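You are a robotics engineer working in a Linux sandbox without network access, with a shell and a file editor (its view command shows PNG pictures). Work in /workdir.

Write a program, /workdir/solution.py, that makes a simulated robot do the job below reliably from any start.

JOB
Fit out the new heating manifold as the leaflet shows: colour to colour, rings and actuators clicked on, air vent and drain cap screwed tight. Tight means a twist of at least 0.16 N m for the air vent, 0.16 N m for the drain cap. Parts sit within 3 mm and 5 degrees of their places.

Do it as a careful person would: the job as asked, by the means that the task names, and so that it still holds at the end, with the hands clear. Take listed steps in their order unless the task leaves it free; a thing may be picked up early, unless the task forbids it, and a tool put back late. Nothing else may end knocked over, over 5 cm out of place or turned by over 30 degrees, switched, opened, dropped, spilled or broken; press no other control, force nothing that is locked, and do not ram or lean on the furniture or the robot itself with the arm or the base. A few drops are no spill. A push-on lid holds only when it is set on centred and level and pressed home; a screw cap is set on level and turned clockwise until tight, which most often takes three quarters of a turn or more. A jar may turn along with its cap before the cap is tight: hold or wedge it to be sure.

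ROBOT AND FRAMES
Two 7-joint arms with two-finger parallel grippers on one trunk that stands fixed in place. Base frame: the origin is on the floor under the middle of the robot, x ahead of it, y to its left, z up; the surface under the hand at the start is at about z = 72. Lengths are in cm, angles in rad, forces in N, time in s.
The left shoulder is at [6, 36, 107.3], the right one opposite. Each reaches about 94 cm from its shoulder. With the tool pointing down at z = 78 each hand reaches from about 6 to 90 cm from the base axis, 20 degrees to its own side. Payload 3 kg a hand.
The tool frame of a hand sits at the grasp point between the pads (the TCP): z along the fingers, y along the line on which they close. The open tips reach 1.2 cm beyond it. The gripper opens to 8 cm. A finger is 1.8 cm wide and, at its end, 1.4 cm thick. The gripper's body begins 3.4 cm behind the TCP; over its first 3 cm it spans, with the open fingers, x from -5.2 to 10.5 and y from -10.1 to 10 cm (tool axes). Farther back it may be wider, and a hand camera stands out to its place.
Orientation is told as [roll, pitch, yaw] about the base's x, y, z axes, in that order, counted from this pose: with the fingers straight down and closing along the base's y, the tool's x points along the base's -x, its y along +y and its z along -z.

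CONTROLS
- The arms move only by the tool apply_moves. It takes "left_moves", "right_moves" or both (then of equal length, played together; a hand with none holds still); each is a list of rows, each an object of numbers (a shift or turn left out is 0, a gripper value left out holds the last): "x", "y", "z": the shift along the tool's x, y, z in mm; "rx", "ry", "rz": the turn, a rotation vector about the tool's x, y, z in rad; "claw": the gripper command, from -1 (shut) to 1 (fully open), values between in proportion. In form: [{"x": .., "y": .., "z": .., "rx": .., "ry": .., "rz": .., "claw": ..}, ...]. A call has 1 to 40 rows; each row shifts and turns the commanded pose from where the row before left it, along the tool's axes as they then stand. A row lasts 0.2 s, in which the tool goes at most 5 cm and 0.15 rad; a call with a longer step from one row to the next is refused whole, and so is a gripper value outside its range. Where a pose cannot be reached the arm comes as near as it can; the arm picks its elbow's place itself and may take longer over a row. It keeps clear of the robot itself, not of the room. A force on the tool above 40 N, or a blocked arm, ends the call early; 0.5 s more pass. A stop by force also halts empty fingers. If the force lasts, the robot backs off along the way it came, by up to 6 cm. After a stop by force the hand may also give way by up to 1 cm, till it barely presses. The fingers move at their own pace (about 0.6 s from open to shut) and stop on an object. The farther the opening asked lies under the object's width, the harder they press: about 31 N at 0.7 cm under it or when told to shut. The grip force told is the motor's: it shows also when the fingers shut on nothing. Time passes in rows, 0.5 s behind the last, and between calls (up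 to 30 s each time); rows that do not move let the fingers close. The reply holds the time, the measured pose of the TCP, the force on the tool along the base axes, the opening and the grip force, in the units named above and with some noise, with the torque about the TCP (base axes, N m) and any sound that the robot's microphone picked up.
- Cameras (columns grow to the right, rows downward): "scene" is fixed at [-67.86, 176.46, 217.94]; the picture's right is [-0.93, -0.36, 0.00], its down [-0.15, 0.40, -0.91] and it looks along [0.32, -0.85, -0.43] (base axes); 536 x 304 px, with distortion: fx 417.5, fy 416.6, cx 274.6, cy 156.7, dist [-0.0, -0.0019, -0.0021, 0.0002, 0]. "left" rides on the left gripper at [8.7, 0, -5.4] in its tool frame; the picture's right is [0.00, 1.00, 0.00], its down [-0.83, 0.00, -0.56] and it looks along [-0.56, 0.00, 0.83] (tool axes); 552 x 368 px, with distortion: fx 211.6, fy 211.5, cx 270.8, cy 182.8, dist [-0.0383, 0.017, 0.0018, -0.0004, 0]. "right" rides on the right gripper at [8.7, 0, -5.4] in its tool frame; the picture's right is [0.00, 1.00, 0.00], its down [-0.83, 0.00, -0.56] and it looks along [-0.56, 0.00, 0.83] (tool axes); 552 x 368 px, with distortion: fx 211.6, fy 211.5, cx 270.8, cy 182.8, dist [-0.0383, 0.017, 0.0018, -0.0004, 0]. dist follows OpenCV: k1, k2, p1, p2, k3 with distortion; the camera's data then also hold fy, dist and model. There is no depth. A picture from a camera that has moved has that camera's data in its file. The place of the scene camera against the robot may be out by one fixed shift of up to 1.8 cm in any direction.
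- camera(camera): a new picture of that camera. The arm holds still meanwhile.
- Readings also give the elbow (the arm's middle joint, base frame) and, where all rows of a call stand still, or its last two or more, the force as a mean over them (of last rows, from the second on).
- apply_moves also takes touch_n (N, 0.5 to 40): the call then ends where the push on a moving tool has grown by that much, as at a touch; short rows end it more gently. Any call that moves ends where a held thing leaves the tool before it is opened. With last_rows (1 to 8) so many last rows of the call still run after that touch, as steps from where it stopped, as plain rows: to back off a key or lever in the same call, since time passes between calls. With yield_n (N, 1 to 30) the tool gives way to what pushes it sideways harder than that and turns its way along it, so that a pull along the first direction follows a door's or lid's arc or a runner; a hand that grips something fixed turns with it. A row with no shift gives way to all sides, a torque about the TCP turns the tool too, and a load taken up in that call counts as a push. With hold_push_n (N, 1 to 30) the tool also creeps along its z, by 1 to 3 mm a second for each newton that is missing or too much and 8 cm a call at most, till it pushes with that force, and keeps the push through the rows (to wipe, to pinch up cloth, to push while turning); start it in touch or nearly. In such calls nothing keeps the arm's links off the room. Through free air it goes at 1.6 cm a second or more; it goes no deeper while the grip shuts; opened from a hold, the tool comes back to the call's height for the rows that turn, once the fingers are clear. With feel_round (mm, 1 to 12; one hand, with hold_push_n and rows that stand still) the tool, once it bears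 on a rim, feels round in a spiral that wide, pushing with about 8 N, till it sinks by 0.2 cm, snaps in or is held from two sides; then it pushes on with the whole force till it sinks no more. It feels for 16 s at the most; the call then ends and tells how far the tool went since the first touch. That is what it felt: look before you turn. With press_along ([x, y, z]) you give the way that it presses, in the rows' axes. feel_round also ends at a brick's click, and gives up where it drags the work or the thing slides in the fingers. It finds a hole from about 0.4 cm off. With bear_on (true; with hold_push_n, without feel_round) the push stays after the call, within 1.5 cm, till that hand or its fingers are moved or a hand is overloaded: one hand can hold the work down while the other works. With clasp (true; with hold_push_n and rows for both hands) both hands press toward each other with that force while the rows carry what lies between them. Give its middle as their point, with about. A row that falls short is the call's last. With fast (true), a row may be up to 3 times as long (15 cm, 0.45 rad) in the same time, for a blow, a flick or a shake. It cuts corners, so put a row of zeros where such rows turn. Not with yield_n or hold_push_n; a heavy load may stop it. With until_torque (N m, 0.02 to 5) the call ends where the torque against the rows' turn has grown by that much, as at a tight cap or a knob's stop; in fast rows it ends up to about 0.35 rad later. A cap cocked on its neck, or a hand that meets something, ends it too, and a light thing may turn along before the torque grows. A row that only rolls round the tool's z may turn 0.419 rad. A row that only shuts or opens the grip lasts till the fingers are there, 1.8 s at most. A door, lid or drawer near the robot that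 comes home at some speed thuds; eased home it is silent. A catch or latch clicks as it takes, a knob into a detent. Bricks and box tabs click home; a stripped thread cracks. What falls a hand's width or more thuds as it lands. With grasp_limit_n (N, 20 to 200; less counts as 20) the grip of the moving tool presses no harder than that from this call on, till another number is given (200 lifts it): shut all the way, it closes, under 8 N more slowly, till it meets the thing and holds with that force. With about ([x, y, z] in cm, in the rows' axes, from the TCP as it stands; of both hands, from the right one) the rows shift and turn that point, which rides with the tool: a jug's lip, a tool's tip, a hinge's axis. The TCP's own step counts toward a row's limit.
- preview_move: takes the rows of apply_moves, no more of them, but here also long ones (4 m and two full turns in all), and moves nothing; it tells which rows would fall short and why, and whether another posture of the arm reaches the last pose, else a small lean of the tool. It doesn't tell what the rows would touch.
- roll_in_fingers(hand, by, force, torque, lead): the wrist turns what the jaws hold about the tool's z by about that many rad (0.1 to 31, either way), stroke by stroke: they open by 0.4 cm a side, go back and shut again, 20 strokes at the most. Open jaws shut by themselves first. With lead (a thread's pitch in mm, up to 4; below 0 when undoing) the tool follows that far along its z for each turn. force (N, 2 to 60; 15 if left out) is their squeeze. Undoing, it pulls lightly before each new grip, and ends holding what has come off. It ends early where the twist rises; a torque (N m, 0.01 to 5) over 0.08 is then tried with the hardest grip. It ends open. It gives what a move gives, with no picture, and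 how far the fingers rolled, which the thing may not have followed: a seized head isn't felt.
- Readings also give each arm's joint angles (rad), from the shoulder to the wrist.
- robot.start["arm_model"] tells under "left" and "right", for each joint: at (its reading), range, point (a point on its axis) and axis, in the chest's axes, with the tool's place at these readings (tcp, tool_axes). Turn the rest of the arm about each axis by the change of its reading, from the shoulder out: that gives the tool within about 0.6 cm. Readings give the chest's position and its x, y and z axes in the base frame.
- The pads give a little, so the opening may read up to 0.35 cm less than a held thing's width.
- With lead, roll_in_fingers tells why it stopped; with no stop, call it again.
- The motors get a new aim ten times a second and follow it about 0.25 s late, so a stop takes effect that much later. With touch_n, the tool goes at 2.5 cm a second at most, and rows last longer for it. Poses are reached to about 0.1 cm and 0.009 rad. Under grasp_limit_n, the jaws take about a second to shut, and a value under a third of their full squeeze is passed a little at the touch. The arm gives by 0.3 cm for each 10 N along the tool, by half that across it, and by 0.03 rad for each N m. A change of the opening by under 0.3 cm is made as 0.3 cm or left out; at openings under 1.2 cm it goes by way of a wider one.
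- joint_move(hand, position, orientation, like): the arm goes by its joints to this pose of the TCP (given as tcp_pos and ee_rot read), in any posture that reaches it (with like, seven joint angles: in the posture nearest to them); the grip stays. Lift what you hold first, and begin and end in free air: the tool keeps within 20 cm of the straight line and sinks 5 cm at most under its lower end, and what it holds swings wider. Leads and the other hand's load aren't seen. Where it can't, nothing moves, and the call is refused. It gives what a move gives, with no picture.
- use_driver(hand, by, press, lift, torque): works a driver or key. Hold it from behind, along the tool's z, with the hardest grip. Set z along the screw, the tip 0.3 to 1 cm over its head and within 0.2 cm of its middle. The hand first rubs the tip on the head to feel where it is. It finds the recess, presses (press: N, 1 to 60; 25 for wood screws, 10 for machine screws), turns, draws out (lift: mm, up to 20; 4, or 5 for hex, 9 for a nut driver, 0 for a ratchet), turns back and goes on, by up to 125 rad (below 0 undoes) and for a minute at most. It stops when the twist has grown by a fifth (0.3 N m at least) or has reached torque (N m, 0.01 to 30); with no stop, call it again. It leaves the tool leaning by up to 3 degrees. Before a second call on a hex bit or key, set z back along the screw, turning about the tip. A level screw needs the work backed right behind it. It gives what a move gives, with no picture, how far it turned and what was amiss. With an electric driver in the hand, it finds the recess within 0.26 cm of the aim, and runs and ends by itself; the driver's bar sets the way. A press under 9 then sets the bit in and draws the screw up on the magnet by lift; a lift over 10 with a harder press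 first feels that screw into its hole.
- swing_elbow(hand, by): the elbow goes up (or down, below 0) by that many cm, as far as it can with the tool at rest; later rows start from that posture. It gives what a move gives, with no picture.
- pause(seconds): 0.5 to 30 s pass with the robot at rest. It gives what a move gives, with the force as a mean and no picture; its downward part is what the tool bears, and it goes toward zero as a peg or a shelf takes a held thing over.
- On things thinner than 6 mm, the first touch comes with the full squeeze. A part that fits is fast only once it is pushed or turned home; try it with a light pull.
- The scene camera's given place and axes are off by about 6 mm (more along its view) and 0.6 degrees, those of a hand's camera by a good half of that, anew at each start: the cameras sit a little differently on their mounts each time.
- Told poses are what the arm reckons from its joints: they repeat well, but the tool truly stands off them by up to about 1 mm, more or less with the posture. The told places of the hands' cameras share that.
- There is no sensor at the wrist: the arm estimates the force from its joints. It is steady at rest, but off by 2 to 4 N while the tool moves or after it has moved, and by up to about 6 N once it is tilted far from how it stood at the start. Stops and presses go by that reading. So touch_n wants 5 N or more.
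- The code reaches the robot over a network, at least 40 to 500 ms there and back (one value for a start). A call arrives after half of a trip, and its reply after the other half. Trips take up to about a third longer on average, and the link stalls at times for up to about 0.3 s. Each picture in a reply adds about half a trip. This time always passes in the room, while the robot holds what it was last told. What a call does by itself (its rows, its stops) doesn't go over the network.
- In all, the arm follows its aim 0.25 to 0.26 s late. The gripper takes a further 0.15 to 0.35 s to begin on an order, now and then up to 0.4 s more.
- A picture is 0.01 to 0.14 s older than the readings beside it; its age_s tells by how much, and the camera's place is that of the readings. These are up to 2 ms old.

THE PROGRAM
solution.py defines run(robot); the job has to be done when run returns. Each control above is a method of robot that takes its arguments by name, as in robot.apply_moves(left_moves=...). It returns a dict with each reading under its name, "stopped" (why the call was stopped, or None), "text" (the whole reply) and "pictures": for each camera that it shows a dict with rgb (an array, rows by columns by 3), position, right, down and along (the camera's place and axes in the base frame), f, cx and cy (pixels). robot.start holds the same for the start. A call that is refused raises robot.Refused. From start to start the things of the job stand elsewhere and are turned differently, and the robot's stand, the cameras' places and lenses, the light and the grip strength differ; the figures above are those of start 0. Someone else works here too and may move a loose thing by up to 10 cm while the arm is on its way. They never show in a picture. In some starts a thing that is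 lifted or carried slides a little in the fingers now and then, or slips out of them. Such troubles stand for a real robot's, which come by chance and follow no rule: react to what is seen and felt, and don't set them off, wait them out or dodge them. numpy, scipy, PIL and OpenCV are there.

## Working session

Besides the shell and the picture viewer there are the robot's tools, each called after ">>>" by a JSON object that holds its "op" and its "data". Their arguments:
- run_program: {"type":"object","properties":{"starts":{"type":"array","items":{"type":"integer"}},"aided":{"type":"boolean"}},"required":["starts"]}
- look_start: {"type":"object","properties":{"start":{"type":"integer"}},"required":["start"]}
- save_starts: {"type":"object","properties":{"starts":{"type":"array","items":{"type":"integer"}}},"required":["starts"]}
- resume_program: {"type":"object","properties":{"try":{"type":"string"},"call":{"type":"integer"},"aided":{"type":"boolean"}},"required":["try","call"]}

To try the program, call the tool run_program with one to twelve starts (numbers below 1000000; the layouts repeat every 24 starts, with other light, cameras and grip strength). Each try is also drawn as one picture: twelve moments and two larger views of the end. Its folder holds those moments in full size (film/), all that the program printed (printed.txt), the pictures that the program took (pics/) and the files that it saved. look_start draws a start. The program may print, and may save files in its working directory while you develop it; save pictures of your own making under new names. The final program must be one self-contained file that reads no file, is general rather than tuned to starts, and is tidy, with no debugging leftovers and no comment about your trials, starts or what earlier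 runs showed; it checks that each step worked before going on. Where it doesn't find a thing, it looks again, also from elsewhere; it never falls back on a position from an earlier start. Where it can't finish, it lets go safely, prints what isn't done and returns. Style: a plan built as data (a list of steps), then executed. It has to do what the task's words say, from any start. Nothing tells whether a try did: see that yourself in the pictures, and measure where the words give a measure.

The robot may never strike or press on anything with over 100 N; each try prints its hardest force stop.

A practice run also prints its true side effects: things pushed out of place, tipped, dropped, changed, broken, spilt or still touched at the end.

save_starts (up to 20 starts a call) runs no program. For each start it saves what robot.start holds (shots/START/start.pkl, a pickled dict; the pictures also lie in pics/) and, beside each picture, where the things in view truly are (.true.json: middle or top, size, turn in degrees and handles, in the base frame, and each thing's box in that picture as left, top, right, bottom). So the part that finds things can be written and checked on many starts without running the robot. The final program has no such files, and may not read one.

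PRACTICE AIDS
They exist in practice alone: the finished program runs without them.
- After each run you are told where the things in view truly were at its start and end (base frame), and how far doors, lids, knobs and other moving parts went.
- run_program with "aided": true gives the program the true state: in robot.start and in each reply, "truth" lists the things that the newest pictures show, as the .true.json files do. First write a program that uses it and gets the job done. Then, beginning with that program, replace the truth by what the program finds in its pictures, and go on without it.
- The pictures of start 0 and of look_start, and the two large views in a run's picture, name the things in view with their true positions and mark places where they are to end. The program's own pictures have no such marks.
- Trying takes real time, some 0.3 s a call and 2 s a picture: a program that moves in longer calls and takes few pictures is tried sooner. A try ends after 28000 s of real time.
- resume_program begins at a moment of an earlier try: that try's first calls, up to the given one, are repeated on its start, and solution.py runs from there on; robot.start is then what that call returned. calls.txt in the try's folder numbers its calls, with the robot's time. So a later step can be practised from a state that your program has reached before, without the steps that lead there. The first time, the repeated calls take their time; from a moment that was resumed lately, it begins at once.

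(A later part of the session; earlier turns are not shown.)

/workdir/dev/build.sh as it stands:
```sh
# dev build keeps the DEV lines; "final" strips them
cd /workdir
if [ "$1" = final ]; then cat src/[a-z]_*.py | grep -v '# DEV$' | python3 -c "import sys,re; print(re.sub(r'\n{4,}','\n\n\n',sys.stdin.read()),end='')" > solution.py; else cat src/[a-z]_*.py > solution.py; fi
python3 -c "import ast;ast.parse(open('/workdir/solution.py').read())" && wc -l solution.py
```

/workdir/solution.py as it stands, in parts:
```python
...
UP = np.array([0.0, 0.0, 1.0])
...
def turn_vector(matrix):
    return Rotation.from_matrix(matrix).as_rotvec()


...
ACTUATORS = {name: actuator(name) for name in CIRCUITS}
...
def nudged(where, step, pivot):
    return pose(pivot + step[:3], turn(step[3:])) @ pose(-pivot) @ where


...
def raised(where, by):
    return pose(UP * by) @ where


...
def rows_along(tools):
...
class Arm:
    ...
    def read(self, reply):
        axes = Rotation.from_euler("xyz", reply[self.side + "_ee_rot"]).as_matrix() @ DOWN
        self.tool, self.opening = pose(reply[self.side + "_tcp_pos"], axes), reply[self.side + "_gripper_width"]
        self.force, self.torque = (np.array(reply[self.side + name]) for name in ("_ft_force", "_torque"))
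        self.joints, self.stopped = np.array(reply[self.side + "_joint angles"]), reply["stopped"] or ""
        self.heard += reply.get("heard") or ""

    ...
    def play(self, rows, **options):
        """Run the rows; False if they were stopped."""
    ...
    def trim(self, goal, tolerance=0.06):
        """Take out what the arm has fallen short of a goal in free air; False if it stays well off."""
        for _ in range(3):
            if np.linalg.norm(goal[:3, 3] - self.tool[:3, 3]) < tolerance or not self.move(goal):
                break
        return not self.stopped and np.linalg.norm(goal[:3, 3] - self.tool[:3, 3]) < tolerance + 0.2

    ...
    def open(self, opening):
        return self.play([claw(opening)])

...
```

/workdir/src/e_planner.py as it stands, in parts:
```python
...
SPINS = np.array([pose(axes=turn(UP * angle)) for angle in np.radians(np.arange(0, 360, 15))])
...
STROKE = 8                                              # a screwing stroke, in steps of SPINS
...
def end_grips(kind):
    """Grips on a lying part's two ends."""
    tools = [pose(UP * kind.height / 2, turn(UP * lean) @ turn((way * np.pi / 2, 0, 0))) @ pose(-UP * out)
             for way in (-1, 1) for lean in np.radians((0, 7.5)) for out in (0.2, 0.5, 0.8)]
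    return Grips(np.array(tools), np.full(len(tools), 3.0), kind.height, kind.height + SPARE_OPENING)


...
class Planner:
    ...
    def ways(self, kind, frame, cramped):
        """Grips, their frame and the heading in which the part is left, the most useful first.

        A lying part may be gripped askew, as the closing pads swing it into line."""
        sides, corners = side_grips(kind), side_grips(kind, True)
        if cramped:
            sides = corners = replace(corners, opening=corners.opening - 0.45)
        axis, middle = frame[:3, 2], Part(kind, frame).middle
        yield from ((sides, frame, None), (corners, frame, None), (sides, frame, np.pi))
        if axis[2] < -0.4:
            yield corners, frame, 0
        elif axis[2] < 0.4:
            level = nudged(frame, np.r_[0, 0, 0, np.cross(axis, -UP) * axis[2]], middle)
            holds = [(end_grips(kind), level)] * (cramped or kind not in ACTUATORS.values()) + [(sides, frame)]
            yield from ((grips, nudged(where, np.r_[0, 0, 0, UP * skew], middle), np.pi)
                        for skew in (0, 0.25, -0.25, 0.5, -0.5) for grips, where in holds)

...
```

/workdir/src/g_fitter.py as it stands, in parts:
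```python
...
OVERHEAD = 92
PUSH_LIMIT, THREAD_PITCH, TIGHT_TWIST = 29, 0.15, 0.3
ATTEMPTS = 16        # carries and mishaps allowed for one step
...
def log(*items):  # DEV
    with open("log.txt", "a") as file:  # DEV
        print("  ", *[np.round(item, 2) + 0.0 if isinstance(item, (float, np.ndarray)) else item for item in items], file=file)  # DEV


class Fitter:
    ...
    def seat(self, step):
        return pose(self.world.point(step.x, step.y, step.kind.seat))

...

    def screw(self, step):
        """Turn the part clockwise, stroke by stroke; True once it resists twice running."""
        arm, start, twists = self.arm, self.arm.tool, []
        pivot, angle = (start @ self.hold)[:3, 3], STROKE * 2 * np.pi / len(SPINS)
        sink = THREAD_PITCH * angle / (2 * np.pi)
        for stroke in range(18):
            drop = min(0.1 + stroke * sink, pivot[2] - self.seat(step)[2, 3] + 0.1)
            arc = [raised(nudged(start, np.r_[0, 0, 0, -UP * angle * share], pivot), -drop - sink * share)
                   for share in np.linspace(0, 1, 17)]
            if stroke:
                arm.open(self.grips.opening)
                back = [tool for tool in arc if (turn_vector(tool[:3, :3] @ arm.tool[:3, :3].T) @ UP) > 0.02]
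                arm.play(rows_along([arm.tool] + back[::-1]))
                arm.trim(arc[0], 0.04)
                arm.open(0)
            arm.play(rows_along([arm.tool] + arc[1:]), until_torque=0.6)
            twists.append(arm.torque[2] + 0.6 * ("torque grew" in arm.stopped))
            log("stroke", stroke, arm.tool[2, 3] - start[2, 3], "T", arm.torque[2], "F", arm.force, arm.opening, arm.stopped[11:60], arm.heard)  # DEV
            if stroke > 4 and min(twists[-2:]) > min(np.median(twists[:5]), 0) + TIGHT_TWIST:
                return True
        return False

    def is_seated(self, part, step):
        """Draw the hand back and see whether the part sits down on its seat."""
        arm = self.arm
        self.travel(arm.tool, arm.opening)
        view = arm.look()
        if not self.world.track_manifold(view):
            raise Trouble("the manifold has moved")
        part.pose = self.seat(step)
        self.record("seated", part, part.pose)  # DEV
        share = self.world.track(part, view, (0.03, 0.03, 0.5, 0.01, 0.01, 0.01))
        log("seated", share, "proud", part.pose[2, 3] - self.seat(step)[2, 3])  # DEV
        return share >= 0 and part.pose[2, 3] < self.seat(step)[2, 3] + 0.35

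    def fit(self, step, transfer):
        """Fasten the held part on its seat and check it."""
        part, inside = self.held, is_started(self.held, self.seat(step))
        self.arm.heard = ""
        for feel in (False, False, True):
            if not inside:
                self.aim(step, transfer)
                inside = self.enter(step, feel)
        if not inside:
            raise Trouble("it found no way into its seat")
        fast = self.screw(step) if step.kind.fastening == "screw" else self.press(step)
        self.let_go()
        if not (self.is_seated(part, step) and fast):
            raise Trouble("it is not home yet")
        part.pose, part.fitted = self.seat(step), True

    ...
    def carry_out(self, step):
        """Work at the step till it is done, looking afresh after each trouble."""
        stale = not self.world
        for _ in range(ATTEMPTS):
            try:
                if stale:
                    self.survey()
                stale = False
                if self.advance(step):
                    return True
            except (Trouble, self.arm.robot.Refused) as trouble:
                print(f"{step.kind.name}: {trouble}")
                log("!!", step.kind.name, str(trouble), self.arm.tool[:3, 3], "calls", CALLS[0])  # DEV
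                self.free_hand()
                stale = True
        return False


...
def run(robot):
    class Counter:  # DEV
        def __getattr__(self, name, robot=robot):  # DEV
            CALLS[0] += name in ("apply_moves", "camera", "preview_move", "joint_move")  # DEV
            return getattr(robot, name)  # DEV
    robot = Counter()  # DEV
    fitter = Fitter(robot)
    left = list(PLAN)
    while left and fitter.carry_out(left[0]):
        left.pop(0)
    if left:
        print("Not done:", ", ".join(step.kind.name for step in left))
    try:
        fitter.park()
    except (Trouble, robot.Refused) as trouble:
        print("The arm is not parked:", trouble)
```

```bash
cd /workdir && grep -n -B12 -A12 "things have moved" runs/017_start25/log.txt | cut -c1-190; grep "new lock" runs/017_start25/log.txt | head -4; echo; sed -n 22,75p runs/017_start0/log.txt | cut -c1-150 | grep -v "stroke [1-6] "
```

```text
113-   seated 0.77 proud -0.03
114-   >> locking ring left [79.97 31.14 73.7 ] fit [82.87  1.98 78.91] 1.68 lean 15.0 15.0 calls 391
115-   pick 0.74 shift [-0.01  0.01  0.  ] tilt [0. 0. 0.] q [-0.19  0.88  0.27  1.51  0.01  0.61 -0.99]
116-   grip 2.77 of 2.8 off [ 0.03  0.04 -0.01] F [-2.  -2.4 -0.4]
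117-   hold 0.67 shift [-0.02 -0.03  0.08] tilt [0.   0.01] q [ 0.31  1.16  0.18  0.86 -0.07  0.9  -0.38]
118-   manifold [ 0.02 -0.03  0.  ]
119-   touch 6.18 [ 0.01 -0.05] F [-3.  -3.3  4.2] 
120-   press 6.09 load [-3.9  2.8 20.3] sent [-0.3   0.14 -1.5 ] snap 
121-   seated 0.76 proud -0.04
122-   >> locking ring left [91.6 30.9 72.8] set down [63.4   7.57 72.91] 5.35 lean 30.0 30.0 calls 419
123-   pick 0.76 shift [ 0.   -0.02  0.  ] tilt [0. 0. 0.] q [-0.2   1.23  0.41  1.04 -0.68  0.45 -2.79]
124-   gone locking ring [90.21 25.11 73.21] -5.54 6.31
125:   !! locking ring things have moved near the locking ring [91.2  30.93 81.02] calls 425
126-   survey [78.86 -0.51 72.91] missing []
127-     new locking ring [98.16 30.19 72.81] 0.0 [6.22 0.83]
128-   >> locking ring left [91.6  30.9  72.81] set down [63.4   7.57 72.91] 5.1 lean 30.0 30.0 calls 456
129-   pick 0.78 shift [ 0.01 -0.01  0.  ] tilt [0. 0. 0.] q [-0.18  1.22  0.38  1.05 -0.59  0.44 -2.89]
130-   grip 2.89 of 2.8 off [0.04 0.01 0.04] F [-0.1 -2.3  1.6]
131-   hold 0.69 shift [ 0.01 -0.05  0.01] tilt [0.   0.01] q [ 0.72  0.69 -0.17  1.8  -0.61  0.78 -1.05]
132-   down [-0.04  0.01  0.03]  F [-2.8 -1.   5.6]
133-   >> locking ring right [63.36  7.58 73.71] fit [82.84 -3.03 78.91] 1.44 lean 15.0 15.0 calls 471
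134-   pick 0.86 shift [-0.11 -0.07  0.  ] tilt [0. 0. 0.] q [ 0.39  0.8   0.27  1.7  -0.22  0.43 -0.22]
135-   grip 2.85 of 2.8 off [-0.01  0.01 -0.01] F [-0.7  0.7 -0.7]
136-   hold 0.89 shift [-0.04  0.01  0.02] tilt [0.   0.01] q [ 0.26  1.12  0.24  0.95 -0.14  0.85 -0.36]
137-   manifold [-0.07 -0.03  0.  ]
     new locking ring [90.21 25.11 73.21] 15.44 [5.86 0.87]
     new locking ring [62.45 31.24 73.7 ] 0.0 [6.17 0.81]
     new locking ring [79.97 31.14 73.7 ] 0.0 [6.03 0.77]
     new locking ring [91.6 30.9 72.8] 0.0 [5.81 0.79]

   >> drain cap right [ 70.3  -32.16  73.8 ] fit [ 74.8  -18.95  77.95] 0.72 lean 15.0 15.0 calls 30
   pick 0.83 shift [-0.05 -0.01  0.  ] tilt [0. 0. 0.] q [-0.28  0.67  0.32  1.9   0.1   0.52 -1.36]
   grip 2.69 of 2.68 off [0.01 0.02 0.01] F [ 0.4 -1.3 -0.3]
   hold 0.9 shift [-0.04 -0.02  0.  ] tilt [0. 0.] q [-0.15  0.93  0.45  1.41 -0.14  0.96 -1.86]
   manifold [-0.04 -0.02  0.  ]
   touch 5.56 [ 0.04 -0.01] F [0.  0.9 1.5] 
   stroke 0 -0.07 T 0.11 F [6.2 3.2 1.6] 2.69  
   stroke 7 -0.43 T 0.0 F [3.4 0.8 1.3] 2.69  
   stroke 8 -0.58 T 0.02 F [-1.2  0.1 -0.2] 2.66  
   stroke 9 -0.57 T 0.41 F [-2.4  0.4 -0.1] 2.72  
   stroke 10 -0.61 T 0.14 F [-2.1 -0.9  0.2] 2.72  
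   stroke 11 -0.63 T 0.25 F [-2.1  1.1 -0.6] 2.72  
   stroke 12 -0.64 T 0.26 F [-3.1  1.7 -0.2] 2.72  
   stroke 13 -0.63 T 0.27 F [-1.7  2.5  0.3] 2.72  
   stroke 14 -0.62 T 0.1 F [-2.3  0.  -0.7] 2.72  
   stroke 15 -0.65 T -0.06 F [-1.1  1.9  0.9] 2.72  
   stroke 16 -0.64 T 0.19 F [-5.4  0.3  1.2] 2.72  
   stroke 17 -0.59 T 0.14 F [-2.  -0.5  0.5] 2.72  
   seated 0.76 proud -0.05
   !! drain cap it is not home yet [ 74.59 -19.06  81.98] calls 164
   survey [78.87 -5.45 72.9 ] missing []
   >> drain cap right [ 74.81 -18.99  78.77] fit [ 74.89 -18.95  77.95] 0.12 lean 0.47 0.26 calls 194
   pick 0.86 shift [-0.05  0.01  0.  ] tilt [-0.01 -0.02  0.  ] q [ 0.09  0.84  0.19  1.51 -0.19  0.81 -1.74]
   grip 2.72 of 2.68 off [0.   0.07 0.  ] F [ 1.6  0.8 -0.7]
   stroke 0 0.04 T 0.27 F [ 0.9 -1.9 -0.5] 2.72  
   stroke 7 0.0 T 0.29 F [ 1.5 -2.   0.2] 2.72  
   stroke 8 -0.04 T 0.27 F [ 1.3 -3.9 -0.1] 2.72  
   stroke 9 -0.01 T 0.27 F [ 1.1 -3.9  0.2] 2.72  
   stroke 10 0.0 T 0.23 F [ 0.8 -3.2  0.8] 2.72  
   stroke 11 -0.01 T 0.24 F [ 0.2 -4.2  0.5] 2.72  
   stroke 12 0.03 T 0.25 F [ 1.6 -3.1 -0.2] 2.72  
   stroke 13 -0.05 T 0.29 F [ 0.1 -3.4  0. ] 2.72  
   stroke 14 -0.02 T 0.05 F [-0.3 -0.4 -0.7] 2.72  
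   stroke 15 0.0 T 0.22 F [ 0.8 -3.9 -0.9] 2.72  
   stroke 16 0.0 T 0.22 F [ 0.3 -0.5  0.1] 2.72  
   stroke 17 -0.02 T 0.21 F [-0.3 -1.4  0.3] 2.72  
   seated 0.75 proud -0.03
   !! drain cap it is not home yet [ 74.85 -18.91  81.8 ] calls 319
   survey [78.82 -5.44 72.9 ] missing []
   >> drain cap right [ 74.72 -18.93  78.78] fit [ 74.75 -18.92  77.95] 0.11 lean 0.28 0.26 calls 349
   pick 0.88 shift [-0.02 -0.01  0.02] tilt [-0.01 -0.01  0.  ] q [ 0.2   0.83  0.06  1.51 -0.07  0.8  -1.8 ]
   grip 2.72 of 2.68 off [ 0.05 -0.01 -0.03] F [0.4 0.  1. ]
```

```bash
cd /workdir; for s in 0 7 25; do awk '/stroke/{ if($2==0) printf "\n"; printf "%s%s ", $5, (/grew/?"*":"") }' runs/017_start$s/log.txt; echo; done; grep -A3 '!!' runs/017_start0/log.txt | grep -v "drain\|stroke\|^--\|survey\|pick" | cut -c1-170; grep -B6 "did not close" runs/017_start0/log.txt | grep "pick\|grip" | cut -c1-140; grep -h "twisted\|refused\|drag\|short" runs/017*/log.txt | cut -c1-150
```

```text
0.11 -0.07 -0.05 0.03 0.06 0.09 0.09 0.0 0.02 0.41 0.14 0.25 0.26 0.27 0.1 -0.06 0.19 0.14 
0.27 0.21 0.26 0.16 0.36 0.12 0.33 0.29 0.27 0.27 0.23 0.24 0.25 0.29 0.05 0.22 0.22 0.21 
0.13 0.19 0.19 0.27 0.26 0.22 -0.13* 0.28 0.25 0.29 0.14 0.29 0.06 0.06* 0.26 0.39 0.28 0.24 
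0.26 0.33 0.33 0.46 0.24 0.29 0.43 0.29 0.42 0.26 0.04* 0.4 
0.15 0.17 0.06 0.19 0.18 0.08 0.05 0.06 0.61 0.03* 

0.01 0.0 -0.09 -0.06 0.03 -0.11 -0.01 0.1 0.23 -0.15* 0.01* 
0.04 0.13 0.05 0.14 0.02 0.01 -0.04 0.0 0.29 -0.14* -0.11* 

0.01 -0.01 -0.05 -0.05 -0.05 -0.02 -0.17 -0.05 0.23 -0.09* 0.2 0.1* -0.1* 
-0.23 -0.24 -0.15 -0.19 -0.07 -0.11 -0.13 -0.1 0.07 -0.24* -0.07* 
   !! locking ring things have moved near the locking ring [63.33 -6.29 80.81] calls 995
     new locking ring [ 67.76 -11.17  73.7 ] 0.0 [6.54 0.82]
   >> locking ring right [ 67.76 -11.17  73.7 ] fit [ 82.64 -13.01  78.89] 0.15 lean 7.5 7.5 calls 1026
   !! valve insert the part slipped out of the fingers [67.59 17.72 82.59] calls 1060
     new valve insert [69.94 16.32 73.97] 80.0 [3.45 0.6 ]
   >> valve insert left [76.12 25.64 74.45] fit [74.89  2.14 77.3 ] 0.3 lean 0.26 0.26 calls 1092
   !! valve insert the part slipped out of the fingers [62.78 -2.85 82.26] calls 1209
     new valve insert [63.07  3.66 73.97] 80.0 [3.16 0.58]
   >> valve insert right [63.07  3.66 73.97] set down [ 64.52 -11.63  73.7 ] 7.61 lean 10.0 10.0 calls 1240
   !! green actuator the part slipped out of the fingers [ 78.8  -21.24  88.39] calls 1381
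     new green actuator [ 83.48 -24.31  74.77] 90.0 [16.98  0.81]
   >> green actuator right [ 83.48 -24.31  74.77] set down [65.56  7.34 74.77] 4.33 lean 0.26 0.26 calls 1412
   !! green actuator the fingers did not close on the green actuator [ 83.52 -24.41  75.55] calls 1423
     new green actuator [ 80.68 -26.35  75.18] 104.54 [15.68  0.76]
   >> green actuator right [ 80.68 -26.35  75.18] set down [65.56  7.34 74.77] 3.2 lean 0.74 0.26 calls 1453
   !! green actuator the fingers did not close on the green actuator [ 81.04 -26.2   76.41] calls 1462
     new green actuator [ 83.43 -25.23  74.77] 90.0 [17.07  0.82]
   >> green actuator right [ 83.43 -25.23  74.77] set down [65.56  7.34 74.77] 3.96 lean 0.26 0.26 calls 1492
   !! green actuator the fingers did not close on the green actuator [ 83.52 -25.24  75.6 ] calls 1504
     new green actuator [ 86.66 -22.98  74.77] 90.0 [12.15  0.6 ]
   >> green actuator right [ 86.66 -22.98  74.77] drag [ 90.   -23.59  74.77] 3.03 lean 15.0 15.0 calls 1534
   pick 0.79 shift [ 0.04 -0.07  0.  ] tilt [0. 0. 0.] q [ 0.29  1.16 -0.26  0.94  0.26  1.08  1.02]
   grip 3.62 of 5.2 off [ 0.01 -0.03 -0.01] F [ 1.4 -0.3  1.2]
   pick 0.83 shift [ 0.11 -0.08 -0.03] tilt [-0.01  0.01  0.01] q [ 0.34  1.02 -0.3   1.21  0.3   0.96  0.93]
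   grip 3.33 of 5.2 off [0.12 0.09 0.38] F [4.4 0.5 4.1]
   pick 0.83 shift [ 0.07 -0.04  0.  ] tilt [0. 0. 0.] q [ 0.3   1.14 -0.29  0.97  0.3   1.07  0.99]
   grip 3.62 of 5.2 off [0.03 0.04 0.04] F [ 0.4 -0.1  0.2]
   twisted left [-1.28  0.65  1.26  1.87 -0.69  1.14  0.25]
   untwisted [-0.19  0.26 -0.01  1.91  0.01  0.97 -0.19] 
   >> locking ring left [90.7  18.94 72.8 ] drag [91.95 21.1  72.  ] 9.26 lean 37.5 37.5 calls 931
   drag from [-0.06 -0.01 -0.31] [ 0.6 -1.2  0.1]
   drag to [ 0.05 -0.18 -0.02] [ 0.  -2.6  4.5] 
   twisted left [ 0.7   0.44 -0.99  1.9   0.44  1.04 -0.48]
   untwisted [-0.19  0.26 -0.01  1.91  0.01  0.97 -0.2 ] 
   >> green actuator right [ 86.66 -22.98  74.77] drag [ 90.   -23.59  74.77] 3.03 lean 15.0 15.0 calls 1534
   drag from [ 0.09  0.05 -0.18] [ 0.1 -1.2  1.9]
   drag to [ 0.    0.2  -0.16] [2.2 0.6 5.8] 
   twisted left [-1.28  0.66  1.26  1.87 -0.69  1.14  0.23]
   untwisted [-0.19  0.26 -0.01  1.92  0.01  0.96 -0.21] 
   twisted left [-1.27  0.63  1.24  1.88 -0.66  1.13  0.23]
   untwisted [-0.2   0.26  0.    1.92  0.    0.96 -0.2 ] 
```

```bash
cd /workdir && python3 - <<'E'
p='src/e_planner.py'; s=open(p).read()
s=s.replace('''            holds = [(end_grips(kind), level)] * (cramped or kind not in ACTUATORS.values()) + [(sides, frame)]
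''','''            holds = [(sides, frame)] if kind in ACTUATORS.values() else [(end_grips(kind), level), (sides, frame)]
''')
s=s.replace('''        A lying part may be gripped askew, as the closing pads swing it into line."""
        sides, corners''','''        A lying part may be gripped askew, as the closing pads swing it into line, or by its ends unless it is hollow."""
        sides, corners''')
open(p,'w').write(s)
p='src/g_fitter.py'; s=open(p).read()
old=s[s.index('    def screw(self'):s.index('    def is_seated(')]
new='''    def screw(self, step):
        """Turn the part clockwise, stroke by stroke; True once it has stood a firm twist twice."""
        arm, start, firm = self.arm, self.arm.tool, 0
        pivot, angle = (start @ self.hold)[:3, 3], STROKE * 2 * np.pi / len(SPINS)
        sink, height = THREAD_PITCH * angle / (2 * np.pi), pivot[2] - self.seat(step)[2, 3]
        for stroke in range(18):
            drop = min(0.1 + stroke * sink, height + 0.1)
            arc = [raised(nudged(start, np.r_[0, 0, 0, -UP * angle * share], pivot), -drop - sink * share)
                   for share in np.linspace(0, 1, 17)]
            if stroke:
                back = [tool for tool in arc if (turn_vector(tool[:3, :3] @ arm.tool[:3, :3].T) @ UP) > 0.02]
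                arm.play(rows_along([arm.tool] + back[::-1]))
                arm.trim(arc[0], 0.04)
                arm.open(0)
            arm.play(rows_along([arm.tool] + arc[1:]), until_torque=0.6)
            halted, torque = "torque grew" in arm.stopped, arm.torque[2]
            force = arm.force  # DEV
            arm.open(self.grips.opening)
            firm += halted or torque - arm.torque[2] > TIGHT_TWIST
            log("stroke", stroke, arm.tool[2, 3] - start[2, 3], "T", torque, "open", arm.torque[2], "twist", torque - arm.torque[2], "F", force, arm.force, halted, arm.heard)  # DEV
            if firm == 5:
                return True
        return False

'''
s=s.replace(old,new).replace("= 29, 0.15, 0.3","= 29, 0.15, 0.2")
open(p,'w').write(s)
E
bash dev/build.sh; sed -i 's/left = list(PLAN)/left = list(PLAN[:2])/' solution.py; sed -i 's/        if not (self.is_seated(part, step) and fast):/        if not self.is_seated(part, step):/' solution.py
```

```text
1533 solution.py
```

>>> {"op": "run_program", "data": {"starts": [0,25]}}

```text
start 0: the program ran to its end; ended at 558 s after 268 calls; force stops 0; side effects: none; picture: runs/018_start0/film.png
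truly, at the start (base frame, cm): valve insert middle [76.1, 25.7, 74.4], turned -174.0 degrees; flow meter middle [61.2, -22.5, 75.7], turned -26.0 degrees; valve insert middle [67.7, 17.6, 74.4], turned -11.0 degrees; flow meter middle [71.4, -28.0, 75.7], turned -90.0 degrees; valve insert middle [80.3, 17.4, 74.4], turned 26.0 degrees; flow meter middle [75.7, -31.7, 75.7], turned 101.0 degrees; valve insert middle [83.4, 24.9, 74.4], turned 171.0 degrees; flow meter middle [85.0, -28.0, 75.7], turned -90.0 degrees; blue thermometer middle [69.3, 29.8, 74.3], turned -91.0 degrees; red thermometer middle [81.9, 32.8, 74.3], turned -34.0 degrees; red actuator middle [78.2, -41.6, 75.5], turned -90.0 degrees; locking ring middle [73.2, 15.8, 73.7], turned -178.0 degrees; yellow actuator middle [64.5, -37.1, 74.8], turned 29.0 degrees; locking ring middle [68.4, 23.3, 73.7], turned -17.0 degrees; green actuator middle [85.0, -41.6, 75.5], turned -90.0 degrees; locking ring middle [90.8, 19.0, 72.8], turned 95.0 degrees
truly, at the end (base frame, cm): valve insert middle [76.1, 25.7, 74.4], turned -174.0 degrees; flow meter middle [61.2, -22.5, 75.7], turned -26.0 degrees; flow meter middle [71.4, -28.0, 75.7], turned -90.0 degrees; valve insert middle [80.3, 17.4, 74.4], turned 26.0 degrees; flow meter middle [75.7, -31.7, 75.7], turned 101.0 degrees; flow meter middle [85.0, -28.0, 75.7], turned -90.0 degrees; blue thermometer middle [69.3, 29.8, 74.3], turned -92.0 degrees; red thermometer middle [81.9, 32.8, 74.3], turned -34.0 degrees; red actuator middle [78.2, -41.6, 75.5], turned -90.0 degrees; locking ring middle [73.2, 15.8, 73.7], turned -178.0 degrees; yellow actuator middle [64.5, -37.1, 74.8], turned 29.0 degrees; locking ring middle [68.4, 23.3, 73.7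], turned -17.0 degrees; green actuator middle [85.0, -41.6, 75.5], turned -90.0 degrees; locking ring middle [90.8, 19.0, 72.8], turned 95.0 degrees; blue actuator middle [71.4, -41.6, 75.5], turned -90.0 degrees; locking ring middle [90.4, 26.1, 73.3], turned -104.0 degrees

start 25: the program ran to its end; ended at 508 s after 254 calls; force stops 0; side effects: none; picture: runs/018_start25/film.png
truly, at the start (base frame, cm): valve insert middle [66.6, 23.8, 74.4], turned -99.0 degrees; flow meter middle [65.4, -32.8, 75.7], turned 108.0 degrees; valve insert middle [71.3, 26.8, 74.4], turned 147.0 degrees; flow meter middle [71.4, -23.0, 75.7], turned -90.0 degrees; valve insert middle [79.1, 26.4, 74.4], turned -4.0 degrees; flow meter middle [76.3, -25.5, 75.7], turned 64.0 degrees; valve insert middle [83.1, 24.1, 74.4], turned 56.0 degrees; flow meter middle [85.0, -23.0, 75.7], turned -90.0 degrees; blue thermometer middle [61.9, 18.8, 74.3], turned -89.0 degrees; red thermometer middle [78.5, 38.5, 74.3], turned -24.0 degrees; red actuator middle [78.2, -36.6, 75.5], turned -90.0 degrees; locking ring middle [62.4, 31.2, 73.7], turned 44.0 degrees; yellow actuator middle [64.0, -8.7, 74.8], turned 101.0 degrees; locking ring middle [90.2, 25.1, 73.3], turned -119.0 degrees; green actuator middle [85.0, -36.6, 75.5], turned -90.0 degrees; locking ring middle [79.9, 31.1, 73.7], turned 14.0 degrees
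truly, at the end (base frame, cm): flow meter middle [65.4, -32.8, 75.7], turned 108.0 degrees; flow meter middle [71.4, -23.0, 75.7], turned -90.0 degrees; flow meter middle [76.3, -25.5, 75.7], turned 64.0 degrees; flow meter middle [85.0, -23.0, 75.7], turned -90.0 degrees; blue thermometer middle [61.9, 18.8, 74.3], turned -89.0 degrees; red thermometer middle [78.5, 38.5, 74.3], turned -24.0 degrees; red actuator middle [78.2, -36.6, 75.5], turned -90.0 degrees; locking ring middle [62.4, 31.2, 73.7], turned 44.0 degrees; yellow actuator middle [63.7, -8.6, 74.8], turned 162.0 degrees; green actuator middle [85.0, -36.6, 75.5], turned -90.0 degrees; locking ring middle [79.9, 31.1, 73.7], turned 14.0 degrees; blue actuator middle [70.8, -35.3, 74.8], turned 126.0 degrees; air vent middle [82.7, -14.1, 80.5], turned 110.0 degrees; drain cap middle [74.7, -14.1, 78.8], turned -152.0 degrees; soap bar drawer middle [63.8, -73.5, 77.6], slid to 0.0 (shut 0.0, open 27.0); hand towel middle [61.0, -80.0, 88.1], its own corners [[46.5, -103.1, 88.1], [76.4, -101.9, 88.1], [74.9, -57.6, 88.1], [45.0, -58.9, 88.1]], 100% lying open
truly, parts that move: soap bar drawer slides from 0 (shut) to 270 (open) mm: 0 at the start, 0 to 0 on the way, 0 at the end
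```

```bash
cd /workdir && for s in 0 25; do grep stroke runs/018_start$s/log.txt | awk '{ if($2==0) printf "\n"; printf "%s/%s%s ", $3, $9, (/True/?"*":"") }'; echo; done; grep stroke runs/018_start0/log.txt | sed -n 7,13p; grep -h "locking ring" runs/018_start25/log.txt | head
```

```text
-0.05/-0.02 -0.16/-0.05 -0.25/0.02 -0.23/0.01 -0.39/0.0 -0.41/0.02 -0.42/-0.06 -0.38/-0.01 -0.62/0.35 -0.57/0.37 -0.59/-0.09* -0.54/0.29 -0.63/0.38 
-0.05/0.06 -0.13/0.01 -0.24/-0.01 -0.33/0.04 -0.34/0.05 -0.35/-0.03 -0.42/0.09 -0.53/0.01 -0.5/0.33 -0.6/-0.02* -0.52/0.24 -0.69/0.45 -0.56/-0.09* 

-0.09/-0.01 -0.28/0.02 -0.17/-0.12 -0.28/0.23 -0.34/0.03 -0.36/-0.13 -0.5/-0.01 -0.46/0.11 -0.52/0.23 -0.54/-0.12* -0.56/-0.05* -0.55/-0.05* 
-0.07/-0.16 -0.2/-0.06 -0.2/0.03 -0.24/-0.05 -0.39/0.05 -0.47/-0.01 -0.41/0.12 -0.42/0.12 -0.57/0.23 -0.55/-0.02* -0.54/-0.01* -0.55/-0.01* -0.67/-0.19* 
   stroke 6 -0.42 T 0.05 open 0.11 twist -0.06 F [ 1.1  0.5 -2.7] [-0.6 -0.3  0.2] False 
   stroke 7 -0.38 T 0.04 open 0.05 twist -0.01 F [-0.7  1.6  1.4] [-0.4 -0.5  0.2] False 
   stroke 8 -0.62 T 0.25 open -0.1 twist 0.35 F [3.8 0.9 0. ] [-0.3  0.   0.3] False 
   stroke 9 -0.57 T 0.24 open -0.13 twist 0.37 F [-1.   3.1 -0.1] [ 0.   0.1 -0.6] False 
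   stroke 10 -0.59 T -0.03 open 0.06 twist -0.09 F [-0.2 -0.3 -0.7] [-0.1 -0.2 -0.4] True 
   stroke 11 -0.54 T 0.36 open 0.07 twist 0.29 F [ 0.1 -0.2  0.7] [-0.6 -0.3 -0.8] False 
   stroke 12 -0.63 T 0.29 open -0.09 twist 0.38 F [-2.1  1.9 -0.3] [0.3 0.7 0.3] False 
     new locking ring [90.2  25.1  73.16] 12.62 [5.82 0.86]
     new locking ring [62.45 31.2  73.7 ] 0.0 [6.1  0.81]
     new locking ring [91.65 30.88 72.8 ] 0.0 [6.07 0.79]
     new locking ring [79.98 31.12 73.7 ] 0.0 [6.05 0.77]
```

```bash
cd /workdir && python3 - <<'E'
p='src/g_fitter.py'; s=open(p).read()
s=s.replace('True once it has stood a firm twist twice."""','True once it has stood a firm twist in three strokes out of four."""')
s=s.replace("arm, start, firm = self.arm, self.arm.tool, 0","arm, start, firm = self.arm, self.arm.tool, []")
s=s.replace("firm += halted or torque - arm.torque[2] > TIGHT_TWIST","firm.append(halted or torque - arm.torque[2] > TIGHT_TWIST)")
s=s.replace("if firm == 5:","if sum(firm[-4:]) == 3:").replace("= 29, 0.15, 0.2","= 29, 0.15, 0.18")
s=s.replace('''            if not inside:
                self.aim''','''            if not inside:
                self.aim''')
# give up sooner when nothing can be taken
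s=s.replace('''        stale = not self.world
        for _ in range(ATTEMPTS):
''','''        stale, self.in_vain = not self.world, 0
        for _ in range(ATTEMPTS):
''') if 0 else s
open(p,'w').write(s)
E
bash dev/build.sh
```

```text
1533 solution.py
```

>>> {"op": "run_program", "data": {"starts": [27,28,29,30,32,35]}}

```text
start 27: the program ran to its end; ended at 1260 s after 790 calls; force stops 0; side effects: none; picture: runs/019_start27/film.png
truly, at the start (base frame, cm): valve insert middle [62.5, 29.0, 74.4], turned 21.0 degrees; flow meter middle [61.0, -22.7, 75.7], turned 124.0 degrees; valve insert middle [71.4, 28.0, 74.4], turned -90.0 degrees; flow meter middle [73.8, -20.1, 75.7], turned 29.0 degrees; valve insert middle [86.5, 37.7, 74.4], turned -175.0 degrees; flow meter middle [78.2, -18.0, 75.7], turned -90.0 degrees; valve insert middle [67.0, 29.9, 74.4], turned 5.0 degrees; flow meter middle [83.1, -24.1, 75.7], turned -111.0 degrees; blue thermometer middle [62.9, 19.2, 74.3], turned -93.0 degrees; red thermometer middle [85.3, 48.0, 73.4], turned -143.0 degrees; red actuator middle [78.2, -31.6, 75.5], turned -90.0 degrees; locking ring middle [64.6, 34.8, 73.7], turned -90.0 degrees; yellow actuator middle [62.1, -28.4, 74.8], turned 72.0 degrees; locking ring middle [87.2, 29.8, 73.7], turned -122.0 degrees; green actuator middle [67.7, -22.7, 74.8], turned 67.0 degrees; locking ring middle [80.2, 32.1, 73.7], turned 18.0 degrees
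truly, at the end (base frame, cm): flow meter middle [82.8, 11.9, 80.2], turned 137.0 degrees; flow meter middle [82.8, 6.9, 80.2], turned 16.0 degrees; flow meter middle [82.7, -3.1, 80.2], turned -119.0 degrees; flow meter middle [82.8, 1.9, 80.2], turned -121.0 degrees; blue thermometer middle [74.9, 17.9, 78.7], turned -97.0 degrees; red thermometer middle [82.9, 17.9, 78.7], turned 166.0 degrees; red actuator middle [74.8, 11.9, 80.6], turned -77.0 degrees; locking ring middle [82.8, 11.9, 79.7], turned -99.0 degrees; yellow actuator middle [74.8, 6.9, 80.6], turned -145.0 degrees; locking ring middle [82.8, 1.9, 79.7], turned 171.0 degrees; green actuator middle [74.8, 1.9, 80.6], turned -109.0 degrees; locking ring middle [82.8, 6.9, 79.7], turned 42.0 degrees; blue actuator middle [74.8, -3.1, 80.6], turned -112.0 degrees; locking ring middle [82.8, -3.1, 79.7], turned -73.0 degrees; air vent middle [82.8, -9.1, 80.5], turned 154.0 degrees; drain cap middle [74.8, -9.1, 78.8], turned 169.0 degrees
drain cap: things have moved near the drain cap

start 28: the program ran to its end; ended at 2455 s after 1427 calls; force stops 0; side effects: none; picture: runs/019_start28/film.png
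truly, at the start (base frame, cm): valve insert middle [66.7, 23.3, 74.4], turned -15.0 degrees; flow meter middle [68.3, -8.7, 75.7], turned -13.0 degrees; valve insert middle [71.4, 23.0, 74.4], turned -90.0 degrees; flow meter middle [71.2, -31.9, 75.7], turned 68.0 degrees; valve insert middle [76.3, 23.9, 74.4], turned -45.0 degrees; flow meter middle [71.9, -28.0, 75.7], turned 176.0 degrees; valve insert middle [90.6, 26.5, 73.0], turned 96.0 degrees; flow meter middle [85.0, -23.0, 75.7], turned -90.0 degrees; blue thermometer middle [66.1, 38.5, 74.3], turned -139.0 degrees; red thermometer middle [83.5, 47.0, 73.4], turned 150.0 degrees; red actuator middle [77.7, -39.6, 74.8], turned 12.0 degrees; locking ring middle [63.8, 31.1, 73.7], turned 35.0 degrees; yellow actuator middle [65.4, -18.4, 74.8], turned 11.0 degrees; locking ring middle [71.4, 29.8, 73.7], turned -90.0 degrees; green actuator middle [85.0, -36.6, 75.5], turned -90.0 degrees; locking ring middle [78.2, 29.8, 73.7], turned -90.0 degrees
truly, at the end (base frame, cm): flow meter middle [82.8, 7.0, 80.2], turned 16.0 degrees; flow meter middle [82.7, -3.0, 80.2], turned 56.0 degrees; flow meter middle [82.8, -8.1, 80.2], turned -165.0 degrees; valve insert middle [74.9, -7.9, 79.9], turned -174.0 degrees; flow meter middle [82.8, 2.0, 80.2], turned -107.0 degrees; blue thermometer middle [66.1, 38.5, 74.3], turned -139.0 degrees; red thermometer middle [83.5, 47.0, 73.4], turned 150.0 degrees; red actuator middle [77.7, -39.2, 74.8], turned 88.0 degrees; locking ring middle [82.8, -8.0, 79.7], turned 13.0 degrees; yellow actuator middle [65.4, -18.1, 74.8], turned 85.0 degrees; locking ring middle [82.8, -3.0, 79.7], turned -101.0 degrees; green actuator middle [85.0, -36.6, 75.5], turned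 -90.0 degrees; locking ring middle [82.8, 7.0, 79.7], turned -90.0 degrees; blue actuator middle [77.1, -32.6, 74.8], turned -160.0 degrees; locking ring middle [82.8, 2.0, 79.7], turned -125.0 degrees; air vent middle [82.8, -14.0, 80.5], turned 163.0 degrees
truly, parts that move: soap bar drawer slides from 0 (shut) to 270 (open) mm: 0 at the start, 0 to 0 on the way, 0 at the end; moth block drawer slides from 0 (shut) to 270 (open) mm: 0 at the start, 0 to 0 on the way, 0 at the end
air vent: the hand met something on its way to the air vent stopped in row 12 (right hand): the force on the tool changed by as much as was asked; the commanded pose now lies on the row's line, as far along as the tool got
valve insert: the part slipped out of the fingers
valve insert: the part slipped out of the fingers
valve insert: the hand met something on its way to the valve insert stopped in row 13 (left hand): the force on the tool changed by as much as was asked; the commanded pose now lies on the row's line, as far along as the tool got
valve insert: the fingers did not close on the valve insert
valve insert: the hand met something on its way to the valve insert stopped in row 9 (left hand): the force on the tool changed by as much as was asked; the commanded pose now lies on the row's line, as far along as the tool got
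valve insert: the fingers did not close on the valve insert
valve insert: it is not home yet
valve insert: no valve insert can be taken
valve insert: no valve insert can be taken
valve insert: no valve insert can be taken
valve insert: no valve insert can be taken
valve insert: no valve insert can be taken
valve insert: no valve insert can be taken
valve insert: no valve insert can be taken
valve insert: no valve insert can be taken
Not done: valve insert, red actuator, yellow actuator, green actuator, blue actuator, red thermometer, blue thermometer

start 29: the program ran to its end; ended at 1394 s after 871 calls; force stops 0; side effects: none; picture: runs/019_start29/film.png
truly, at the start (base frame, cm): valve insert middle [67.5, 22.5, 74.4], turned -78.0 degrees; flow meter middle [63.6, -6.6, 75.7], turned -46.0 degrees; valve insert middle [88.9, 31.2, 74.4], turned -84.0 degrees; flow meter middle [71.4, -23.0, 75.7], turned -90.0 degrees; valve insert middle [63.1, 26.0, 74.4], turned -161.0 degrees; flow meter middle [80.1, -25.1, 75.7], turned 47.0 degrees; valve insert middle [86.3, 24.6, 74.4], turned -159.0 degrees; flow meter middle [85.0, -23.0, 75.7], turned -90.0 degrees; blue thermometer middle [61.4, 18.2, 74.3], turned 42.0 degrees; red thermometer middle [76.6, 43.6, 73.4], turned -119.0 degrees; red actuator middle [67.3, -28.5, 74.8], turned -176.0 degrees; locking ring middle [65.0, 32.3, 73.7], turned -130.0 degrees; yellow actuator middle [64.4, -18.2, 74.8], turned 67.0 degrees; locking ring middle [71.9, 31.0, 73.7], turned 159.0 degrees; green actuator middle [84.0, -32.6, 74.8], turned -79.0 degrees; locking ring middle [78.2, 29.8, 73.7], turned -90.0 degrees
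truly, at the end (base frame, cm): flow meter middle [82.7, 6.9, 80.2], turned -15.0 degrees; flow meter middle [82.6, -8.1, 80.2], turned -84.0 degrees; flow meter middle [82.7, 1.9, 80.2], turned 37.0 degrees; flow meter middle [82.7, -3.1, 80.2], turned -109.0 degrees; blue thermometer middle [74.9, 13.0, 78.7], turned 40.0 degrees; red thermometer middle [82.8, 13.0, 78.7], turned -155.0 degrees; red actuator middle [74.8, 7.0, 80.6], turned 162.0 degrees; locking ring middle [82.8, 6.9, 79.7], turned -140.0 degrees; yellow actuator middle [74.7, 2.0, 80.6], turned 117.0 degrees; locking ring middle [82.7, 1.9, 79.7], turned 150.0 degrees; green actuator middle [74.7, -3.0, 80.6], turned 112.0 degrees; locking ring middle [82.7, -3.1, 79.7], turned -118.0 degrees; blue actuator middle [74.6, -8.0, 80.6], turned 174.0 degrees; locking ring middle [82.6, -8.1, 79.7], turned -118.0 degrees; air vent middle [82.6, -14.1, 80.5], turned -48.0 degrees; drain cap middle [74.6, -14.0, 78.8], turned 23.0 degrees
valve insert: the part slipped out of the fingers

start 30: the program ran to its end; ended at 1729 s after 960 calls; force stops 0; side effects: none; picture: runs/019_start30/film.png
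truly, at the start (base frame, cm): valve insert middle [65.8, 31.7, 74.4], turned 80.0 degrees; flow meter middle [67.0, 2.0, 75.7], turned 177.0 degrees; valve insert middle [82.4, 26.1, 74.4], turned 156.0 degrees; flow meter middle [71.4, -18.0, 75.7], turned -90.0 degrees; valve insert middle [78.2, 28.0, 74.4], turned -90.0 degrees; flow meter middle [78.2, -18.0, 75.7], turned -90.0 degrees; valve insert middle [91.5, 33.9, 73.5], turned 136.0 degrees; flow meter middle [83.6, -27.0, 75.7], turned 41.0 degrees; blue thermometer middle [71.4, 41.6, 74.3], turned -90.0 degrees; red thermometer middle [85.3, 41.5, 74.3], turned 178.0 degrees; red actuator middle [77.8, -33.3, 74.8], turned 40.0 degrees; locking ring middle [63.7, 36.9, 73.7], turned -171.0 degrees; yellow actuator middle [61.3, -24.6, 74.8], turned -13.0 degrees; locking ring middle [79.4, 35.3, 73.7], turned -177.0 degrees; green actuator middle [85.0, -31.6, 75.5], turned -90.0 degrees; locking ring middle [88.0, 29.2, 73.7], turned 178.0 degrees
truly, at the end (base frame, cm): flow meter middle [82.9, 11.9, 80.2], turned -148.0 degrees; flow meter middle [82.9, 7.0, 80.2], turned -113.0 degrees; flow meter middle [82.9, 1.9, 80.2], turned -111.0 degrees; flow meter middle [82.8, -3.1, 80.2], turned 1.0 degrees; blue thermometer middle [74.9, 18.0, 78.7], turned -109.0 degrees; red thermometer middle [82.9, 17.9, 78.7], turned 126.0 degrees; red actuator middle [74.9, 11.9, 80.6], turned 140.0 degrees; locking ring middle [82.9, 6.9, 79.7], turned -179.0 degrees; yellow actuator middle [74.9, 6.9, 80.6], turned -146.0 degrees; locking ring middle [82.9, 11.9, 79.7], turned -179.0 degrees; green actuator middle [74.8, 1.9, 80.6], turned -65.0 degrees; locking ring middle [82.8, -3.1, 79.7], turned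 124.0 degrees; blue actuator middle [74.8, -3.1, 80.6], turned -62.0 degrees; locking ring middle [82.8, 1.9, 79.7], turned -82.0 degrees; air vent middle [82.8, -9.1, 80.5], turned 165.0 degrees; drain cap middle [74.8, -9.1, 78.8], turned -139.0 degrees
truly, parts that move: soap bar drawer slides from 0 (shut) to 270 (open) mm: 0 at the start, 0 to 0 on the way, 0 at the end; moth block drawer slides from 0 (shut) to 270 (open) mm: 0 at the start, 0 to 0 on the way, 0 at the end
air vent: the part slipped out of the fingers
valve insert: the part slipped out of the fingers
valve insert: something is in the way of setting the valve insert down
valve insert: the arm did not get where it was sent

start 32: the program ran to its end; ended at 2346 s after 1337 calls; force stops 1, the hardest at 42 N; side effects: none; picture: runs/019_start32/film.png
truly, at the start (base frame, cm): valve insert middle [64.6, 18.0, 74.4], turned -90.0 degrees; flow meter middle [60.9, -5.0, 75.7], turned 14.0 degrees; valve insert middle [82.7, 16.7, 74.4], turned -109.0 degrees; flow meter middle [71.4, -28.0, 75.7], turned -90.0 degrees; valve insert middle [77.7, 26.7, 74.4], turned -27.0 degrees; flow meter middle [78.2, -28.0, 75.7], turned -90.0 degrees; valve insert middle [91.4, 27.2, 73.5], turned -123.0 degrees; flow meter middle [85.0, -28.0, 75.7], turned -90.0 degrees; blue thermometer middle [65.9, 13.0, 74.3], turned -128.0 degrees; red thermometer middle [79.8, 40.1, 73.4], turned 28.0 degrees; red actuator middle [78.2, -41.6, 75.5], turned -90.0 degrees; locking ring middle [64.6, 24.8, 73.7], turned -90.0 degrees; yellow actuator middle [65.3, -36.3, 74.8], turned 41.0 degrees; locking ring middle [74.6, 20.3, 73.7], turned 34.0 degrees; green actuator middle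 [85.0, -41.6, 75.5], turned -90.0 degrees; locking ring middle [82.6, 23.7, 73.7], turned 73.0 degrees
truly, at the end (base frame, cm): valve insert middle [64.6, 18.0, 74.4], turned -90.0 degrees; flow meter middle [82.8, 2.0, 80.2], turned 46.0 degrees; valve insert middle [82.7, 16.7, 74.4], turned -109.0 degrees; flow meter middle [82.8, -8.0, 80.2], turned -72.0 degrees; valve insert middle [77.7, 26.7, 74.4], turned -27.0 degrees; flow meter middle [82.8, -13.1, 80.2], turned -98.0 degrees; valve insert middle [91.4, 27.2, 73.5], turned -123.0 degrees; flow meter middle [82.8, -3.0, 80.2], turned -106.0 degrees; blue thermometer middle [65.9, 13.0, 74.3], turned -128.0 degrees; red thermometer middle [79.8, 40.1, 73.4], turned 28.0 degrees; red actuator middle [78.2, -41.6, 75.5], turned -90.0 degrees; locking ring middle [82.8, 1.9, 79.7], turned -89.0 degrees; yellow actuator middle [65.1, -36.0, 74.8], turned 123.0 degrees; locking ring middle [82.8, -8.1, 79.7], turned -14.0 degrees; green actuator middle [85.0, -41.6, 75.5], turned -90.0 degrees; locking ring middle [82.8, -3.1, 79.7], turned 46.0 degrees
locking ring: it is not home yet
locking ring: no locking ring can be taken
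locking ring: no locking ring can be taken
locking ring: no locking ring can be taken
locking ring: no locking ring can be taken
locking ring: no locking ring can be taken
locking ring: no locking ring can be taken
locking ring: no locking ring can be taken
locking ring: no locking ring can be taken
locking ring: no locking ring can be taken
locking ring: no locking ring can be taken
locking ring: no locking ring can be taken
locking ring: no locking ring can be taken
locking ring: no locking ring can be taken
locking ring: no locking ring can be taken
Not done: locking ring, valve insert, valve insert, valve insert, valve insert, red actuator, yellow actuator, green actuator, blue actuator, red thermometer, blue thermometer

start 35: the program ran to its end; ended at 1762 s after 976 calls; force stops 0; side effects: hm vent on the floor; picture: runs/019_start35/film.png
truly, at the start (base frame, cm): valve insert middle [62.4, 28.9, 74.4], turned 14.0 degrees; flow meter middle [66.8, -16.1, 75.7], turned -140.0 degrees; valve insert middle [91.5, 25.5, 73.5], turned 75.0 degrees; flow meter middle [71.4, -23.0, 75.7], turned -90.0 degrees; valve insert middle [70.7, 24.9, 74.4], turned 125.0 degrees; flow meter middle [67.7, -24.7, 75.7], turned -167.0 degrees; valve insert middle [92.3, 28.7, 73.0], turned 162.0 degrees; flow meter middle [78.3, -25.3, 75.7], turned 130.0 degrees; blue thermometer middle [77.3, 34.7, 74.3], turned 172.0 degrees; red thermometer middle [82.7, 44.5, 73.4], turned -153.0 degrees; red actuator middle [78.2, -36.6, 75.5], turned -90.0 degrees; locking ring middle [66.5, 30.1, 73.7], turned 0.0 degrees; yellow actuator middle [64.8, -29.9, 74.8], turned 164.0 degrees; locking ring middle [71.4, 29.8, 73.7], turned -90.0 degrees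; green actuator middle [84.4, -28.3, 74.8], turned 146.0 degrees; locking ring middle [78.4, 26.2, 73.7], turned -102.0 degrees
truly, at the end (base frame, cm): valve insert middle [62.4, 28.9, 74.4], turned 14.0 degrees; flow meter middle [66.8, -16.1, 75.7], turned -140.0 degrees; valve insert middle [91.5, 25.5, 73.5], turned 75.0 degrees; flow meter middle [71.4, -23.0, 75.7], turned -90.0 degrees; valve insert middle [70.7, 24.9, 74.4], turned 125.0 degrees; flow meter middle [67.7, -24.7, 75.7], turned -167.0 degrees; valve insert middle [92.3, 28.7, 73.0], turned 162.0 degrees; flow meter middle [78.3, -25.3, 75.7], turned 130.0 degrees; blue thermometer middle [77.3, 34.7, 74.3], turned 172.0 degrees; red thermometer middle [82.7, 44.5, 73.4], turned -153.0 degrees; red actuator middle [78.2, -36.6, 75.5], turned -90.0 degrees; locking ring middle [66.5, 30.1, 73.7], turned 0.0 degrees; yellow actuator middle [64.4, -29.8, 74.8], turned 169.0 degrees; locking ring middle [71.4, 29.8, 73.7], turned -90.0 degrees; green actuator middle [84.2, -28.1, 74.8], turned 142.0 degrees; locking ring middle [78.4, 26.2, 73.7], turned -102.0 degrees
air vent: the part slipped out of the fingers
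air vent: no air vent can be taken
air vent: no air vent can be taken
air vent: no air vent can be taken
air vent: no air vent can be taken
air vent: no air vent can be taken
air vent: no air vent can be taken
air vent: no air vent can be taken
air vent: no air vent can be taken
air vent: no air vent can be taken
air vent: no air vent can be taken
air vent: no air vent can be taken
air vent: no air vent can be taken
air vent: no air vent can be taken
air vent: no air vent can be taken
Not done: air vent, flow meter, flow meter, flow meter, flow meter, locking ring, locking ring, locking ring, locking ring, valve insert, valve insert, valve insert, valve insert, red actuator, yellow actuator, green actuator, blue actuator, red thermometer, blue thermometer
```

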